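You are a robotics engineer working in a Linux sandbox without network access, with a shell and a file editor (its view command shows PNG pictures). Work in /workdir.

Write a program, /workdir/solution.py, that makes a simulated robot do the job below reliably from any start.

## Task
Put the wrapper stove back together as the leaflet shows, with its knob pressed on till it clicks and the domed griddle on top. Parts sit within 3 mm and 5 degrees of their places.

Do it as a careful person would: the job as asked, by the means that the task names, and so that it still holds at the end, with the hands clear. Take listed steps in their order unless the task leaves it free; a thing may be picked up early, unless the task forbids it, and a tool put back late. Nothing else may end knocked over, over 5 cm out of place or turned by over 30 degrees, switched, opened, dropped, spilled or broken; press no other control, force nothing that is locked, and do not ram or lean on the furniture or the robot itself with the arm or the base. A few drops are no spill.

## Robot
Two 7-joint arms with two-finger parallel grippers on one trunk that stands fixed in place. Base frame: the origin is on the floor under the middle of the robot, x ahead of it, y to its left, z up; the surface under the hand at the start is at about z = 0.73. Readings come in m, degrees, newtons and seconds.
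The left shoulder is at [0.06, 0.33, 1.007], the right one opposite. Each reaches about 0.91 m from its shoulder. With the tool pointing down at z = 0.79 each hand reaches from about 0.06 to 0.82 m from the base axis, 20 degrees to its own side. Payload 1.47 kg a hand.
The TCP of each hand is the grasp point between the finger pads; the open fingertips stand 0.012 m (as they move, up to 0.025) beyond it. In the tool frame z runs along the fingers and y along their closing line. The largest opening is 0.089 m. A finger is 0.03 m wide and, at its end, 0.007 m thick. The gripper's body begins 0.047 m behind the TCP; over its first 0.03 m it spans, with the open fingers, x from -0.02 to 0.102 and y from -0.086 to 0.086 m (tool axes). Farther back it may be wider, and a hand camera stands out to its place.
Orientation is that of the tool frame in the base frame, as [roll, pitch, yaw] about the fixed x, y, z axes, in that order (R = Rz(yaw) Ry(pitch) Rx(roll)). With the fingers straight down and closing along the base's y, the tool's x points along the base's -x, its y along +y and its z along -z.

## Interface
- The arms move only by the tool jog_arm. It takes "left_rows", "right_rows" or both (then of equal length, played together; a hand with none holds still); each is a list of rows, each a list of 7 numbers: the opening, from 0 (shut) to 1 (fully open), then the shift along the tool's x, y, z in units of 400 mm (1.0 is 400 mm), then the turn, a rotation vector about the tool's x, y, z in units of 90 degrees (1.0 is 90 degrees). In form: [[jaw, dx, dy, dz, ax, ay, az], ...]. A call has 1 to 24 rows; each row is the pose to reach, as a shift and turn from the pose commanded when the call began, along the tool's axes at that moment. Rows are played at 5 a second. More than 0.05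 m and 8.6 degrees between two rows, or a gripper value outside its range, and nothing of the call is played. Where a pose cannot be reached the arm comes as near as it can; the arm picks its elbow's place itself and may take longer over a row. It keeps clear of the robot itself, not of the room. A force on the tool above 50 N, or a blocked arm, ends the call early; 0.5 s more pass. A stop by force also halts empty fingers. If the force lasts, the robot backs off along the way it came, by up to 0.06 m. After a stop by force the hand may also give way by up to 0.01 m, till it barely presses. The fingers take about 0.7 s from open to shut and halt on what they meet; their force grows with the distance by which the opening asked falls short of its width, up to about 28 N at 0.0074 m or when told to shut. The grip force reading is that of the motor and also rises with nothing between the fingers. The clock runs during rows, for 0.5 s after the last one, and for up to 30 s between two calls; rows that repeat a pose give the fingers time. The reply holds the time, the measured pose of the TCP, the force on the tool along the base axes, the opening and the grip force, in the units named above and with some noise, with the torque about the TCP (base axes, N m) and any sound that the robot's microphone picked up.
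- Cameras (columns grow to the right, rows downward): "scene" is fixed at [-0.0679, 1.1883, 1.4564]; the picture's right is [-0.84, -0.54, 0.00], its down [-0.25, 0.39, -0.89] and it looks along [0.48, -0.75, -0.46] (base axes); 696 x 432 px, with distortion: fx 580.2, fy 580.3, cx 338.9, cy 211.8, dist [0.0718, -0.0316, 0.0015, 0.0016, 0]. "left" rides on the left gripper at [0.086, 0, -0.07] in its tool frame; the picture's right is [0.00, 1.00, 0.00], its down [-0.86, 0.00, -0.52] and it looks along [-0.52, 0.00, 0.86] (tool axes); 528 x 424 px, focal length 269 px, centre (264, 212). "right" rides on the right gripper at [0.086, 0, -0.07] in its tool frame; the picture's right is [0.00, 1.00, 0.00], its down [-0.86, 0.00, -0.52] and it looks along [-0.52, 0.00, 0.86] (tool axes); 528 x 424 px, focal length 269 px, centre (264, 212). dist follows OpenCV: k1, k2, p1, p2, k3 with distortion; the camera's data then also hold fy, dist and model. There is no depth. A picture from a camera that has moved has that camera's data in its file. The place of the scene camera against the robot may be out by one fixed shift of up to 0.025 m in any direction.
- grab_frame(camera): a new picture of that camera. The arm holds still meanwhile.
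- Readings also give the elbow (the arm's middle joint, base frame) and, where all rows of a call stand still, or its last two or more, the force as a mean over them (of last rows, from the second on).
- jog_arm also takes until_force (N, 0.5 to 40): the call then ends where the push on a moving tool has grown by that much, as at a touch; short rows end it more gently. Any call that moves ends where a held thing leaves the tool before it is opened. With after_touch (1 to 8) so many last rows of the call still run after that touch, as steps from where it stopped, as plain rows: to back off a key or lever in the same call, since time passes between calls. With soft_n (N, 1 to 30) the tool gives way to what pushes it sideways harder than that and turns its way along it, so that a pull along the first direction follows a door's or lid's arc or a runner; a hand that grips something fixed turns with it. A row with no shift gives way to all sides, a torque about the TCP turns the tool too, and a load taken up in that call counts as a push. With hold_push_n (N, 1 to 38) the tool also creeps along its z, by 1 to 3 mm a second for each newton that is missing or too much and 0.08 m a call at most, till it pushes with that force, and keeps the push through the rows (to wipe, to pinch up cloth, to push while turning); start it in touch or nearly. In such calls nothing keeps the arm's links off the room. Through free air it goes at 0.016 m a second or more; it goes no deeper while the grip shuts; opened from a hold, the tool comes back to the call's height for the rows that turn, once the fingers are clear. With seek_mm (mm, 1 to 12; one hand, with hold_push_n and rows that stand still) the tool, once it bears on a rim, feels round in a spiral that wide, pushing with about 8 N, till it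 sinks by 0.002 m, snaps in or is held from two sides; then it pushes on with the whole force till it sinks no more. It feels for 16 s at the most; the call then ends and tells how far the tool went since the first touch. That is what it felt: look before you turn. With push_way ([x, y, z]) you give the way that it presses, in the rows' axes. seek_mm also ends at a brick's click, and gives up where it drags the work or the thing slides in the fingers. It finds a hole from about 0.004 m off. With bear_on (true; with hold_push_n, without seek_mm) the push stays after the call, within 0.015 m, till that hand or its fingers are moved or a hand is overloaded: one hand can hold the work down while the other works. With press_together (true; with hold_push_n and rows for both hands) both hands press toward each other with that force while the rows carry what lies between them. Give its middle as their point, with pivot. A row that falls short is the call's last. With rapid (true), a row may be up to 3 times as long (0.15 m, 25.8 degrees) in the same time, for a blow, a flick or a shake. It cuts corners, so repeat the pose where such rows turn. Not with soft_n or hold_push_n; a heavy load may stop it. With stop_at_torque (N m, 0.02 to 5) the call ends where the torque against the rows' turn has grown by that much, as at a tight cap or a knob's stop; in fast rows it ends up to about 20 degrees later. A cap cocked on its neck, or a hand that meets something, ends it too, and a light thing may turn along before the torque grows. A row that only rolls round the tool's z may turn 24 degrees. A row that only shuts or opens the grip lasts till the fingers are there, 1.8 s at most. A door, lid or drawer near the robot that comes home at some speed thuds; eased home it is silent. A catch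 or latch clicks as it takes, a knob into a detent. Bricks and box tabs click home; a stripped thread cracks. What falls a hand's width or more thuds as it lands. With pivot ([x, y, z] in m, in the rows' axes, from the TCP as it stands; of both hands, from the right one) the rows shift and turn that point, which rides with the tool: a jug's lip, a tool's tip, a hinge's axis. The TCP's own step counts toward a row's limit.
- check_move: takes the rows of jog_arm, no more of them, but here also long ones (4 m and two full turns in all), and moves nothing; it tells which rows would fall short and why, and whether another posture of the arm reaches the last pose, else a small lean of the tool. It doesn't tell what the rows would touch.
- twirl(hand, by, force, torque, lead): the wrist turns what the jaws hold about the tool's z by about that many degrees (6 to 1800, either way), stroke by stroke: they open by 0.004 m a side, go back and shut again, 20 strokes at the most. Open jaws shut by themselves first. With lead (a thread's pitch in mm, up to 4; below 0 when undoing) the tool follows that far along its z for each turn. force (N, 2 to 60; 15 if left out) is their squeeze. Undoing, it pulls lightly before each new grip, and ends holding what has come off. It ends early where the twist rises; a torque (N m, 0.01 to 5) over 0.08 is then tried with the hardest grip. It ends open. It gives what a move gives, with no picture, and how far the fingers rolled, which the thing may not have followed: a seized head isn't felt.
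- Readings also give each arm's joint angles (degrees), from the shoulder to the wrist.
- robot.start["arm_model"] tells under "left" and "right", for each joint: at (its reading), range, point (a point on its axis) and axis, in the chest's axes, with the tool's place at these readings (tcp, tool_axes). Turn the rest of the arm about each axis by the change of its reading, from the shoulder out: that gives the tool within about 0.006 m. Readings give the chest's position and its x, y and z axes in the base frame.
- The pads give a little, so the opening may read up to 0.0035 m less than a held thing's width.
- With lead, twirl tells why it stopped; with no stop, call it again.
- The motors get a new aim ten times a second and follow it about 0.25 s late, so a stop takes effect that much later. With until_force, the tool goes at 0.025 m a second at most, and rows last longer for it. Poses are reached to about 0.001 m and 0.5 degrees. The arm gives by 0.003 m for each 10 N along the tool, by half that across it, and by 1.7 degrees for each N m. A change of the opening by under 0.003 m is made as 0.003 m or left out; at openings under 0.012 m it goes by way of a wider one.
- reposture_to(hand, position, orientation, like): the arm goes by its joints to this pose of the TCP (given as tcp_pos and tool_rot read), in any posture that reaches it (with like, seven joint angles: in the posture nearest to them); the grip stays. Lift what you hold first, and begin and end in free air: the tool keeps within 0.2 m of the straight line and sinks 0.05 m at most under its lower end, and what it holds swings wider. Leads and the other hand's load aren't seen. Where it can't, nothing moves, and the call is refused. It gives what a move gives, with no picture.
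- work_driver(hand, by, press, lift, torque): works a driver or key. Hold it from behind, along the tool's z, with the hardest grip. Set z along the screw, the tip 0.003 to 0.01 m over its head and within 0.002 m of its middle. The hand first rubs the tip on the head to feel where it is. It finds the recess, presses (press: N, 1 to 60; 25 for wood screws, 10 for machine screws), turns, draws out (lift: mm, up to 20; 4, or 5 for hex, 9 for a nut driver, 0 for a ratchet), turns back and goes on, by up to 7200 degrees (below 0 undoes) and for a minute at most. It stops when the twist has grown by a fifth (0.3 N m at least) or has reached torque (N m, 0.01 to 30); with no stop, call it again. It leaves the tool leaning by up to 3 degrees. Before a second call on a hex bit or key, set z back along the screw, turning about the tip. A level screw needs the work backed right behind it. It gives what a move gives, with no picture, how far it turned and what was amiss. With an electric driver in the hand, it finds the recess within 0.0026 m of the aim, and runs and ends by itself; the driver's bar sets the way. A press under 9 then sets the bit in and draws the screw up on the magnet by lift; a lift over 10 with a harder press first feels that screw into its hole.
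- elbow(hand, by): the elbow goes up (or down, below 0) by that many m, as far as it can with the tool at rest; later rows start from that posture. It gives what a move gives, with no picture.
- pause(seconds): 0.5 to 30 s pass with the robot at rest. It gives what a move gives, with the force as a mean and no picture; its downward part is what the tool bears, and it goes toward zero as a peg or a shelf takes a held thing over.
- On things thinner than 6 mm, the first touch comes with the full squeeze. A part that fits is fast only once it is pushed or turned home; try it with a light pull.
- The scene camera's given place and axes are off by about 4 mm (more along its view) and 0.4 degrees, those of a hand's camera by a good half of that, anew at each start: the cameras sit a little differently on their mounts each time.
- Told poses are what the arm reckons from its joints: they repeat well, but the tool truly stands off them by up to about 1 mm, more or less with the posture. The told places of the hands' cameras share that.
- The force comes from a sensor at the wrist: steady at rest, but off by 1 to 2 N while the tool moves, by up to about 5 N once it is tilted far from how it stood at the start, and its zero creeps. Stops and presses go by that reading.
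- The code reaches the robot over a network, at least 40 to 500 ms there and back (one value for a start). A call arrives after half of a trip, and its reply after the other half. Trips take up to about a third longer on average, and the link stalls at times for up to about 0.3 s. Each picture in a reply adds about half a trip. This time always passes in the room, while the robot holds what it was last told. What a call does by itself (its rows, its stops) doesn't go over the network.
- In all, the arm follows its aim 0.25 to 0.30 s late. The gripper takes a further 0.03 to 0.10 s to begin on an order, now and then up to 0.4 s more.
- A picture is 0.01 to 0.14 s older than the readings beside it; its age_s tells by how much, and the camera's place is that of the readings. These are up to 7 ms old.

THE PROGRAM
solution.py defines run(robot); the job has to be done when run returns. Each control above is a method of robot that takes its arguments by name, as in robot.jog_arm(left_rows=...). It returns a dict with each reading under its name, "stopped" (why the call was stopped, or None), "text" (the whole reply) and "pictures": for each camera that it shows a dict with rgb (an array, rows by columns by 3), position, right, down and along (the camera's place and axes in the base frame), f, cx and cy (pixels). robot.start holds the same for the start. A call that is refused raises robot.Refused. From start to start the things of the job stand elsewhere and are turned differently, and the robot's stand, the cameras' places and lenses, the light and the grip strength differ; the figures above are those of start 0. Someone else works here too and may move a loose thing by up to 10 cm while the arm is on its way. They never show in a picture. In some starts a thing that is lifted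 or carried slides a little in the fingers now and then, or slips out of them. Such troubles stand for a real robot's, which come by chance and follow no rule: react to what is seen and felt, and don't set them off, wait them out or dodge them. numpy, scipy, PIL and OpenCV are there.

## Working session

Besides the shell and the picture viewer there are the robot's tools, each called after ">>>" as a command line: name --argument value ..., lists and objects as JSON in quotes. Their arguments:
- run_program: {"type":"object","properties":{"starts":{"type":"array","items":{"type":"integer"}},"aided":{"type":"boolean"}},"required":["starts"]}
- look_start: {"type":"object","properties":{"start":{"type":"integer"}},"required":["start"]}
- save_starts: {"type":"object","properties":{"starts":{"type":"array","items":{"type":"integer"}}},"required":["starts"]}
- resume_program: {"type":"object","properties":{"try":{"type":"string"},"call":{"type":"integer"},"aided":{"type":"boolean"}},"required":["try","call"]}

Start 0 reads:
t: 0.0
left_tcp_pos: [0.4242, 0.1852, 1.0139]
left_tool_rot: [-180.0, 0.0, -180.0]
left_contact_force: [0.0, 0.0, 0.0]
left_moment: [0.0, 0.0, 0.0]
left_grip_width: 0.089
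left_grip_force: 0.0
left_joint angles: [73.3, -24.2, -44.2, 125.6, -17.4, 73.0, -143.0]
left_elbow: [0.071, 0.4228, 1.29]
right_tcp_pos: [0.3791, -0.0996, 1.087]
right_tool_rot: [-179.9, -0.2, -179.9]
right_contact_force: [0.0, 0.0, 0.0]
right_moment: [0.0, 0.0, 0.0]
right_grip_width: 0.089
right_grip_force: 0.0
right_joint angles: [47.8, -16.4, -10.1, 113.9, -2.9, 82.6, -141.6]
right_elbow: [0.0441, -0.361, 1.303]
chest position: [0.0001, 0.0, 1.007]
chest axes: [[1.0, -0.0002, 0.0], [0.0002, 1.0, 0.0], [0.0, 0.0, 1.0]]
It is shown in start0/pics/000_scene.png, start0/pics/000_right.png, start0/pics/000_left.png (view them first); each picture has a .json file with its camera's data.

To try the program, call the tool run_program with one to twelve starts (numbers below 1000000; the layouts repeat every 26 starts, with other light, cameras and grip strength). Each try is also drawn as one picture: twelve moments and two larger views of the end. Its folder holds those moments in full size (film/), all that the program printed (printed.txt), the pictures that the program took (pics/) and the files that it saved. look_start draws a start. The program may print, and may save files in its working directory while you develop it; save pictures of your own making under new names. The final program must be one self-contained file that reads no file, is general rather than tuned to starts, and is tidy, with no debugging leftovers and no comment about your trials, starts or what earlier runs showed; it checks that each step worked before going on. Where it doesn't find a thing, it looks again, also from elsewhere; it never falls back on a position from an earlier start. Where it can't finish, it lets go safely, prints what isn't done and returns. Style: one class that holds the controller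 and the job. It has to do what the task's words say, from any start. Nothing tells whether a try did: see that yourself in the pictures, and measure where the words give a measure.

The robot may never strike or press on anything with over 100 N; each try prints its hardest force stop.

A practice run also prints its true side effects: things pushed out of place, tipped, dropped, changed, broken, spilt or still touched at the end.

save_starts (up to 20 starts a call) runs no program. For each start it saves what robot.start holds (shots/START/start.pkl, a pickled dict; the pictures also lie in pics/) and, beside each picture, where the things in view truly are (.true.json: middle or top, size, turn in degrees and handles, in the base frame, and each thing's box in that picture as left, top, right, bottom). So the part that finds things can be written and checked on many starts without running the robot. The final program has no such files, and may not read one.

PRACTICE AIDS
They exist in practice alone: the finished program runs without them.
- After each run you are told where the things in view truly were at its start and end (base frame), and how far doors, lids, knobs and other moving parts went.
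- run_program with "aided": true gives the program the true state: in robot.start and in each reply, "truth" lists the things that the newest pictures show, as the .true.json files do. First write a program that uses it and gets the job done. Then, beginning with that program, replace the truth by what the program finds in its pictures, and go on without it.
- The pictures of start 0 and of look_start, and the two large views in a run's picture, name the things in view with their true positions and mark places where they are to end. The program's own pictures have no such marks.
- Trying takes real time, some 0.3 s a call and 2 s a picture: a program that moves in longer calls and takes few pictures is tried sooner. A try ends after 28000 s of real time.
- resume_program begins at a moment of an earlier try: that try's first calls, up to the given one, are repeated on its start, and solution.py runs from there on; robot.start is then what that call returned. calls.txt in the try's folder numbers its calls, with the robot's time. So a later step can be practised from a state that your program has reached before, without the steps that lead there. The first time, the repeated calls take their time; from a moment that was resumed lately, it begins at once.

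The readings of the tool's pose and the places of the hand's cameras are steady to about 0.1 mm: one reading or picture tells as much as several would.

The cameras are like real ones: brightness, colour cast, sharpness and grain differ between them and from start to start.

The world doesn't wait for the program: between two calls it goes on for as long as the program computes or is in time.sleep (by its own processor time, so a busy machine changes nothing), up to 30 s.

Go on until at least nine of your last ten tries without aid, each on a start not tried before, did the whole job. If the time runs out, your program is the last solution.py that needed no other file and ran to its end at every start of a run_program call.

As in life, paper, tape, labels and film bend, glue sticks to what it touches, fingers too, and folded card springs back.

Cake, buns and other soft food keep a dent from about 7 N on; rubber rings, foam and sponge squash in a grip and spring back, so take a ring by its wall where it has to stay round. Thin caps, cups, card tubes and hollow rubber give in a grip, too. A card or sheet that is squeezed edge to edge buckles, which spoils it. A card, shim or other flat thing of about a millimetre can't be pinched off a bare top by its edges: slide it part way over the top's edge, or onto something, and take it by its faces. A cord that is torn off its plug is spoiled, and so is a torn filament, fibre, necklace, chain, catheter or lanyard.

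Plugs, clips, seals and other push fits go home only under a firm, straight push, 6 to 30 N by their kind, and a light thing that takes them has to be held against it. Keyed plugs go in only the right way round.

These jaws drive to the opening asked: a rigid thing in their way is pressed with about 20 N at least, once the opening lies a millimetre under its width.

```bash
cd /workdir; ls -laR . | head -50; cat start0/pics/*.json; nproc; python3 -V
```

```text
.:
total 16
drwxr-xr-x  4 agent agent 4096 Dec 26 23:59 .
drwxr-xr-x 22 root  root  4096 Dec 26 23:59 ..
drwxr-xr-x  2 agent agent 4096 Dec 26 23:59 pics
drwxr-xr-x  3 agent agent 4096 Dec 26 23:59 start0

./pics:
total 8
drwxr-xr-x 2 agent agent 4096 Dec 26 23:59 .
drwxr-xr-x 4 agent agent 4096 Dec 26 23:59 ..

./start0:
total 12
drwxr-xr-x 3 agent agent 4096 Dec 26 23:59 .
drwxr-xr-x 4 agent agent 4096 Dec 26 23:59 ..
drwxr-xr-x 2 agent agent 4096 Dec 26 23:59 pics

./start0/pics:
total 1004
drwxr-xr-x 2 agent agent   4096 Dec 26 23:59 .
drwxr-xr-x 3 agent agent   4096 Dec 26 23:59 ..
-rw-r--r-- 1 agent agent    191 Jan  1  1970 000_left.json
-rw-r--r-- 1 agent agent 364723 Jan  1  1970 000_left.png
-rw-r--r-- 1 agent agent    192 Jan  1  1970 000_right.json
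-rw-r--r-- 1 agent agent 288112 Jan  1  1970 000_right.png
-rw-r--r-- 1 agent agent    278 Jan  1  1970 000_scene.json
-rw-r--r-- 1 agent agent 346032 Jan  1  1970 000_scene.png
{"position": [0.3377, 0.1848, 1.0835], "right": [0.0, 1.0, -0.0005], "down": [0.8554, 0.0002, 0.518], "along": [0.518, -0.0005, -0.8554], "f": 269.0, "cx": 264.0, "cy": 212.0, "age_s": 0.024}{"position": [0.2942, -0.1, 1.1571], "right": [-0.0006, 1.0, -0.0018], "down": [0.857, 0.0015, 0.5153], "along": [0.5153, -0.0013, -0.857], "f": 269.0, "cx": 264.0, "cy": 212.0, "age_s": 0.02}{"position": [-0.0679, 1.1883, 1.4564], "right": [-0.8412, -0.5407, 0.0], "down": [-0.2493, 0.3879, -0.8873], "along": [0.4798, -0.7464, -0.4611], "f": 580.2, "cx": 338.9, "cy": 211.8, "fy": 580.3, "dist": [0.0718, -0.0316, 0.0015, 0.0016, 0], "model": "radial", "age_s": 0.062}2
Python 3.13.15
```

View /workdir/start0/pics/000_scene.png

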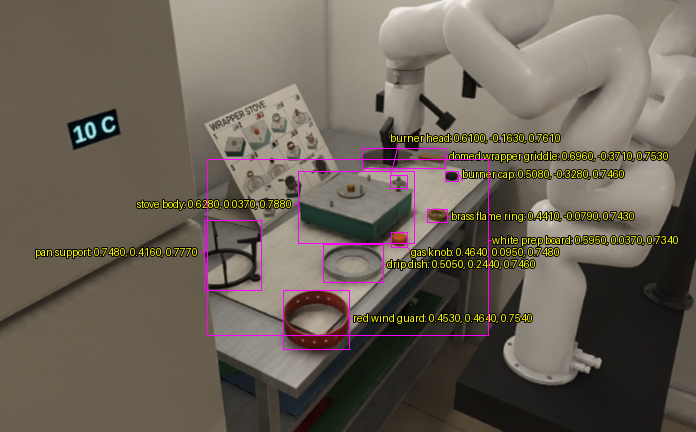

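View /workdir/start0/pics/000_right.png

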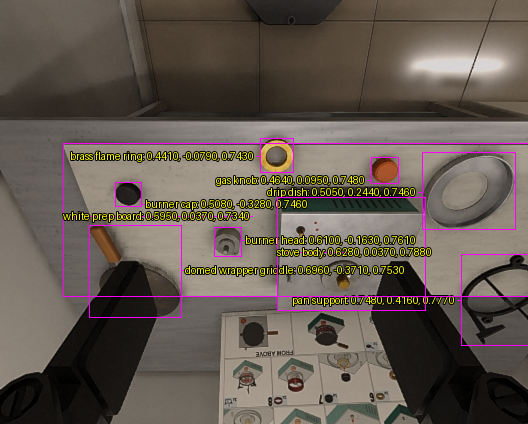

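View /workdir/start0/pics/000_left.png

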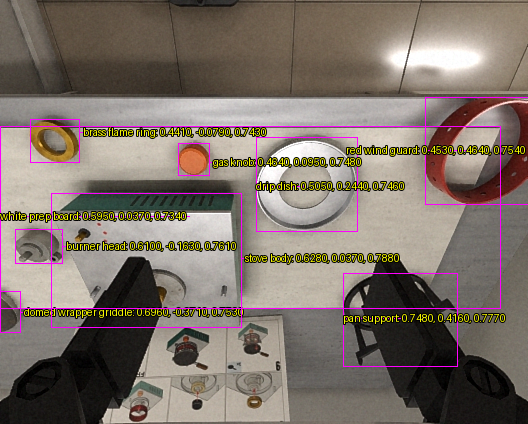

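>>> save_starts --starts '[0,1,2,3,4,5,6,7,8,9,10,11,12,13,14,15,16,17,18,19]'

```text
shots/0: start.pkl, pics/000_scene.true.json, pics/000_right.true.json, pics/000_left.true.json
shots/1: start.pkl, pics/000_scene.true.json, pics/000_right.true.json, pics/000_left.true.json
shots/2: start.pkl, pics/000_scene.true.json, pics/000_right.true.json, pics/000_left.true.json
shots/3: start.pkl, pics/000_scene.true.json, pics/000_right.true.json, pics/000_left.true.json
shots/4: start.pkl, pics/000_scene.true.json, pics/000_right.true.json, pics/000_left.true.json
shots/5: start.pkl, pics/000_scene.true.json, pics/000_right.true.json, pics/000_left.true.json
shots/6: start.pkl, pics/000_scene.true.json, pics/000_right.true.json, pics/000_left.true.json
shots/7: start.pkl, pics/000_scene.true.json, pics/000_right.true.json, pics/000_left.true.json
shots/8: start.pkl, pics/000_scene.true.json, pics/000_right.true.json, pics/000_left.true.json
shots/9: start.pkl, pics/000_scene.true.json, pics/000_right.true.json, pics/000_left.true.json
shots/10: start.pkl, pics/000_scene.true.json, pics/000_right.true.json, pics/000_left.true.json
shots/11: start.pkl, pics/000_scene.true.json, pics/000_right.true.json, pics/000_left.true.json
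shots/12: start.pkl, pics/000_scene.true.json, pics/000_right.true.json, pics/000_left.true.json
shots/13: start.pkl, pics/000_scene.true.json, pics/000_right.true.json, pics/000_left.true.json
shots/14: start.pkl, pics/000_scene.true.json, pics/000_right.true.json, pics/000_left.true.json
shots/15: start.pkl, pics/000_scene.true.json, pics/000_right.true.json, pics/000_left.true.json
shots/16: start.pkl, pics/000_scene.true.json, pics/000_right.true.json, pics/000_left.true.json
shots/17: start.pkl, pics/000_scene.true.json, pics/000_right.true.json, pics/000_left.true.json
shots/18: start.pkl, pics/000_scene.true.json, pics/000_right.true.json, pics/000_left.true.json
shots/19: start.pkl, pics/000_scene.true.json, pics/000_right.true.json, pics/000_left.true.json
```

>>> look_start --start 1

```text
t: 0.0
left_tcp_pos: [0.4394, 0.1431, 1.0431]
left_tool_rot: [180.0, 0.0, 179.9]
left_contact_force: [0.0, 0.0, 0.0]
left_moment: [0.0, 0.0, 0.0]
left_grip_width: 0.0888
left_grip_force: 0.1
left_joint angles: [40.4, -11.2, -12.9, 116.0, -2.5, 74.9, -151.7]
left_elbow: [0.062, 0.343, 1.3042]
right_tcp_pos: [0.4129, -0.2085, 1.0737]
right_tool_rot: [-179.9, 0.1, -179.9]
right_contact_force: [0.0, 0.0, 0.0]
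right_moment: [0.0, 0.0, 0.0]
right_grip_width: 0.0888
right_grip_force: 0.1
right_joint angles: [79.4, -32.7, -45.2, 118.7, -22.7, 85.9, -139.2]
right_elbow: [0.0731, -0.462, 1.2741]
chest position: [-0.0, 0.0, 1.0071]
chest axes: [[1.0, -0.0002, 0.0], [0.0002, 1.0, 0.0], [0.0, 0.0, 1.0]]
pictures: runs/002_start1/pics/000_scene.png, runs/002_start1/pics/000_right.png, runs/002_start1/pics/000_left.png
```

```bash
cd /workdir; ls shots/0 shots/0/pics; cat shots/0/pics/000_scene.true.json; echo; python3 -c "
import pickle
d=pickle.load(open('shots/0/start.pkl','rb'))
for k,v in d.items():
    if k=='pictures':
        for c,p in v.items(): print(c,{a:(b if a!='rgb' else b.shape) for a,b in p.items()})
    else: print(k,repr(v))
"
```

```text
shots/0:
pics
start.pkl

shots/0/pics:
000_left.json
000_left.png
000_left.true.json
000_right.json
000_right.png
000_right.true.json
000_scene.json
000_scene.png
000_scene.true.json
{"time_s": 0.0, "things": [{"name": "drip dish", "centre": [0.505, 0.244, 0.746], "size": [0.136, 0.136, 0.016], "yaw": -90.0, "tilt": 0, "foot_top_z": [0.738, 0.754], "box": [323, 244, 383, 282]}, {"name": "burner head", "centre": [0.61, -0.163, 0.761], "size": [0.048, 0.063, 0.046], "yaw": 111.0, "tilt": 0, "foot_top_z": [0.738, 0.784], "box": [390, 175, 407, 188]}, {"name": "brass flame ring", "centre": [0.441, -0.079, 0.743], "size": [0.052, 0.052, 0.011], "yaw": -159.0, "tilt": 0, "foot_top_z": [0.738, 0.749], "box": [427, 209, 447, 222]}, {"name": "burner cap", "centre": [0.508, -0.328, 0.746], "size": [0.038, 0.038, 0.016], "yaw": 96.0, "tilt": 0, "foot_top_z": [0.738, 0.754], "box": [445, 171, 458, 181]}, {"name": "red wind guard", "centre": [0.453, 0.464, 0.754], "size": [0.128, 0.128, 0.036], "yaw": -112.0, "tilt": 5, "foot_top_z": [0.728, 0.78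], "box": [283, 290, 349, 349]}, {"name": "pan support", "centre": [0.748, 0.416, 0.777], "size": [0.206, 0.158, 0.078], "yaw": -174.0, "tilt": 0, "foot_top_z": [0.738, 0.816], "box": [204, 220, 261, 290]}, {"name": "domed wrapper griddle", "centre": [0.696, -0.371, 0.753], "size": [0.275, 0.17, 0.028], "yaw": -173.0, "tilt": 4, "foot_top_z": [0.727, 0.778], "box": [362, 148, 445, 168]}, {"name": "gas knob", "centre": [0.464, 0.095, 0.748], "size": [0.038, 0.038, 0.02], "yaw": -29.0, "tilt": 0, "foot_top_z": [0.738, 0.758], "box": [391, 232, 407, 247]}, {"name": "stove body", "centre": [0.628, 0.037, 0.788], "size": [0.22, 0.236, 0.1], "yaw": -90.0, "tilt": 0, "foot_top_z": [0.738, 0.838], "box": [298, 171, 414, 243]}, {"name": "white prep board", "centre": [0.595, 0.037, 0.734], "size": [0.9, 0.34, 0.008], "yaw": -90.0, "tilt": 0, "foot_top_z": [0.73, 0.738], "box": [207, 159, 488, 335]}]}
stopped None
text 't: 0.0\nleft_tcp_pos: [0.4242, 0.1852, 1.0139]\nleft_tool_rot: [-180.0, 0.0, -180.0]\nleft_contact_force: [0.0, 0.0, 0.0]\nleft_moment: [0.0, 0.0, 0.0]\nleft_grip_width: 0.089\nleft_grip_force: 0.0\nleft_joint angles: [73.3, -24.2, -44.2, 125.6, -17.4, 73.0, -143.0]\nleft_elbow: [0.071, 0.4228, 1.29]\nright_tcp_pos: [0.3791, -0.0996, 1.087]\nright_tool_rot: [-179.9, -0.2, -179.9]\nright_contact_force: [0.0, 0.0, 0.0]\nright_moment: [0.0, 0.0, 0.0]\nright_grip_width: 0.089\nright_grip_force: 0.0\nright_joint angles: [47.8, -16.4, -10.1, 113.9, -2.9, 82.6, -141.6]\nright_elbow: [0.0441, -0.361, 1.303]\nchest position: [0.0001, 0.0, 1.007]\nchest axes: [[1.0, -0.0002, 0.0], [0.0002, 1.0, 0.0], [0.0, 0.0, 1.0]]'
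t 0.0
left_tcp_pos [0.4242, 0.1852, 1.0139]
left_tool_rot [-180.0, 0.0, -180.0]
left_contact_force [0.0, 0.0, 0.0]
left_moment [0.0, 0.0, 0.0]
left_grip_width 0.089
left_grip_force 0.0
left_joint angles [73.3, -24.2, -44.2, 125.6, -17.4, 73.0, -143.0]
left_elbow [0.071, 0.4228, 1.29]
right_tcp_pos [0.3791, -0.0996, 1.087]
right_tool_rot [-179.9, -0.2, -179.9]
right_contact_force [0.0, 0.0, 0.0]
right_moment [0.0, 0.0, 0.0]
right_grip_width 0.089
right_grip_force 0.0
right_joint angles [47.8, -16.4, -10.1, 113.9, -2.9, 82.6, -141.6]
right_elbow [0.0441, -0.361, 1.303]
chest position [0.0001, 0.0, 1.007]
chest axes [[1.0, -0.0002, 0.0], [0.0002, 1.0, 0.0], [0.0, 0.0, 1.0]]
scene {'position': array([-0.0679,  1.1883,  1.4564]), 'right': array([-0.8412, -0.5407,  0.    ]), 'down': array([-0.2493,  0.3879, -0.8873]), 'along': array([ 0.4798, -0.7464, -0.4611]), 'f': 580.2, 'cx': 338.9, 'cy': 211.8, 'fy': 580.3, 'dist': array([ 0.0718, -0.0316,  0.0015,  0.0016,  0.    ]), 'model': 'radial', 'age_s': 0.062, 'rgb': (432, 696, 3)}
right {'position': array([ 0.2942, -0.1   ,  1.1571]), 'right': array([-6.0e-04,  1.0e+00, -1.8e-03]), 'down': array([0.857 , 0.0015, 0.5153]), 'along': array([ 0.5153, -0.0013, -0.857 ]), 'f': 269.0, 'cx': 264.0, 'cy': 212.0, 'age_s': 0.02, 'rgb': (424, 528, 3)}
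left {'position': array([0.3377, 0.1848, 1.0835]), 'right': array([ 0.e+00,  1.e+00, -5.e-04]), 'down': array([8.554e-01, 2.000e-04, 5.180e-01]), 'along': array([ 5.180e-01, -5.000e-04, -8.554e-01]), 'f': 269.0, 'cx': 264.0, 'cy': 212.0, 'age_s': 0.024, 'rgb': (424, 528, 3)}
arm_model {'left': {'at': [73.33, -24.21, -44.2, 125.58, -17.37, 73.01, -143.01], 'range': [[-175.0, 175.0], [-116.0, 118.0], [-175.0, 175.0], [-3.0, 181.0], [-175.0, 175.0], [-95.0, 178.0], [-175.0, 175.0]], 'point': [[0.06, 0.33, 0.0], [0.06, 0.33, 0.0], [0.0255, 0.4451, 0.2672], [0.0704, 0.4227, 0.2827], [0.3633, 0.2312, 0.2535], [0.3633, 0.2312, 0.2535], [0.4241, 0.1854, 0.1566]], 'axis': [[0.0, 0.0, -1.0], [0.9579, 0.2869, 0.0], [0.1177, -0.3928, -0.9121], [0.5043, 0.8148, -0.2859], [-0.7642, 0.5753, 0.2916], [0.6014, 0.799, -0.0002], [-0.0004, 0.0006, 1.0]], 'slides': [False, False, False, False, False, False, False], 'tcp': [0.4242, 0.1853, 0.0068], 'tool_axes': [[-1.0, -0.0003, -0.0004], [-0.0003, 1.0, -0.0006], [0.0004, -0.0006, -1.0]]}, 'right': {'at': [47.79, -16.44, -10.07, 113.85, -2.85, 82.57, -141.57], 'range': [[-175.0, 175.0], [-116.0, 118.0], [-175.0, 175.0], [-3.0, 181.0], [-175.0, 175.0], [-95.0, 178.0], [-175.0, 175.0]], 'point': [[0.06, -0.33, 0.0], [0.06, -0.33, 0.0], [0.0043, -0.3914, 0.281], [0.0444, -0.3609, 0.2956], [0.3205, -0.1462, 0.3268], [0.3205, -0.1462, 0.3268], [0.3797, -0.0991, 0.2296]], 'axis': [[0.0, 0.0, 1.0], [-0.7406, 0.6719, 0.0], [-0.1902, -0.2097, 0.9591], [-0.6166, 0.7858, 0.0495], [0.7757, 0.617, -0.1329], [-0.6225, 0.7826, 0.0002], [-0.0029, -0.0021, -1.0]], 'slides': [False, False, False, False, False, False, False], 'tcp': [0.3793, -0.0994, 0.0798], 'tool_axes': [[-1.0, -0.0012, 0.003], [-0.0013, 1.0, -0.0021], [-0.0029, -0.0021, -1.0]]}}
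```

View /workdir/runs/002_start1/pics/000_scene.png

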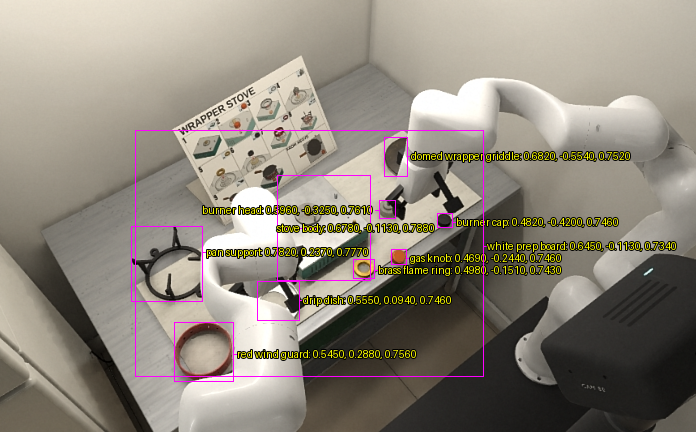

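>>> save_starts --starts '[20,21,22,23,24,25,26,27,28,29,30,31,32,33,34,35,36,37,38,39]'

```text
shots/20: start.pkl, pics/000_scene.true.json, pics/000_right.true.json, pics/000_left.true.json
shots/21: start.pkl, pics/000_scene.true.json, pics/000_right.true.json, pics/000_left.true.json
shots/22: start.pkl, pics/000_scene.true.json, pics/000_right.true.json, pics/000_left.true.json
shots/23: start.pkl, pics/000_scene.true.json, pics/000_right.true.json, pics/000_left.true.json
shots/24: start.pkl, pics/000_scene.true.json, pics/000_right.true.json, pics/000_left.true.json
shots/25: start.pkl, pics/000_scene.true.json, pics/000_right.true.json, pics/000_left.true.json
shots/26: start.pkl, pics/000_scene.true.json, pics/000_right.true.json, pics/000_left.true.json
shots/27: start.pkl, pics/000_scene.true.json, pics/000_right.true.json, pics/000_left.true.json
shots/28: start.pkl, pics/000_scene.true.json, pics/000_right.true.json, pics/000_left.true.json
shots/29: start.pkl, pics/000_scene.true.json, pics/000_right.true.json, pics/000_left.true.json
shots/30: start.pkl, pics/000_scene.true.json, pics/000_right.true.json, pics/000_left.true.json
shots/31: start.pkl, pics/000_scene.true.json, pics/000_right.true.json, pics/000_left.true.json
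shots/32: start.pkl, pics/000_scene.true.json, pics/000_right.true.json, pics/000_left.true.json
shots/33: start.pkl, pics/000_scene.true.json, pics/000_right.true.json, pics/000_left.true.json
shots/34: start.pkl, pics/000_scene.true.json, pics/000_right.true.json, pics/000_left.true.json
shots/35: start.pkl, pics/000_scene.true.json, pics/000_right.true.json, pics/000_left.true.json
shots/36: start.pkl, pics/000_scene.true.json, pics/000_right.true.json, pics/000_left.true.json
shots/37: start.pkl, pics/000_scene.true.json, pics/000_right.true.json, pics/000_left.true.json
shots/38: start.pkl, pics/000_scene.true.json, pics/000_right.true.json, pics/000_left.true.json
shots/39: start.pkl, pics/000_scene.true.json, pics/000_right.true.json, pics/000_left.true.json
```

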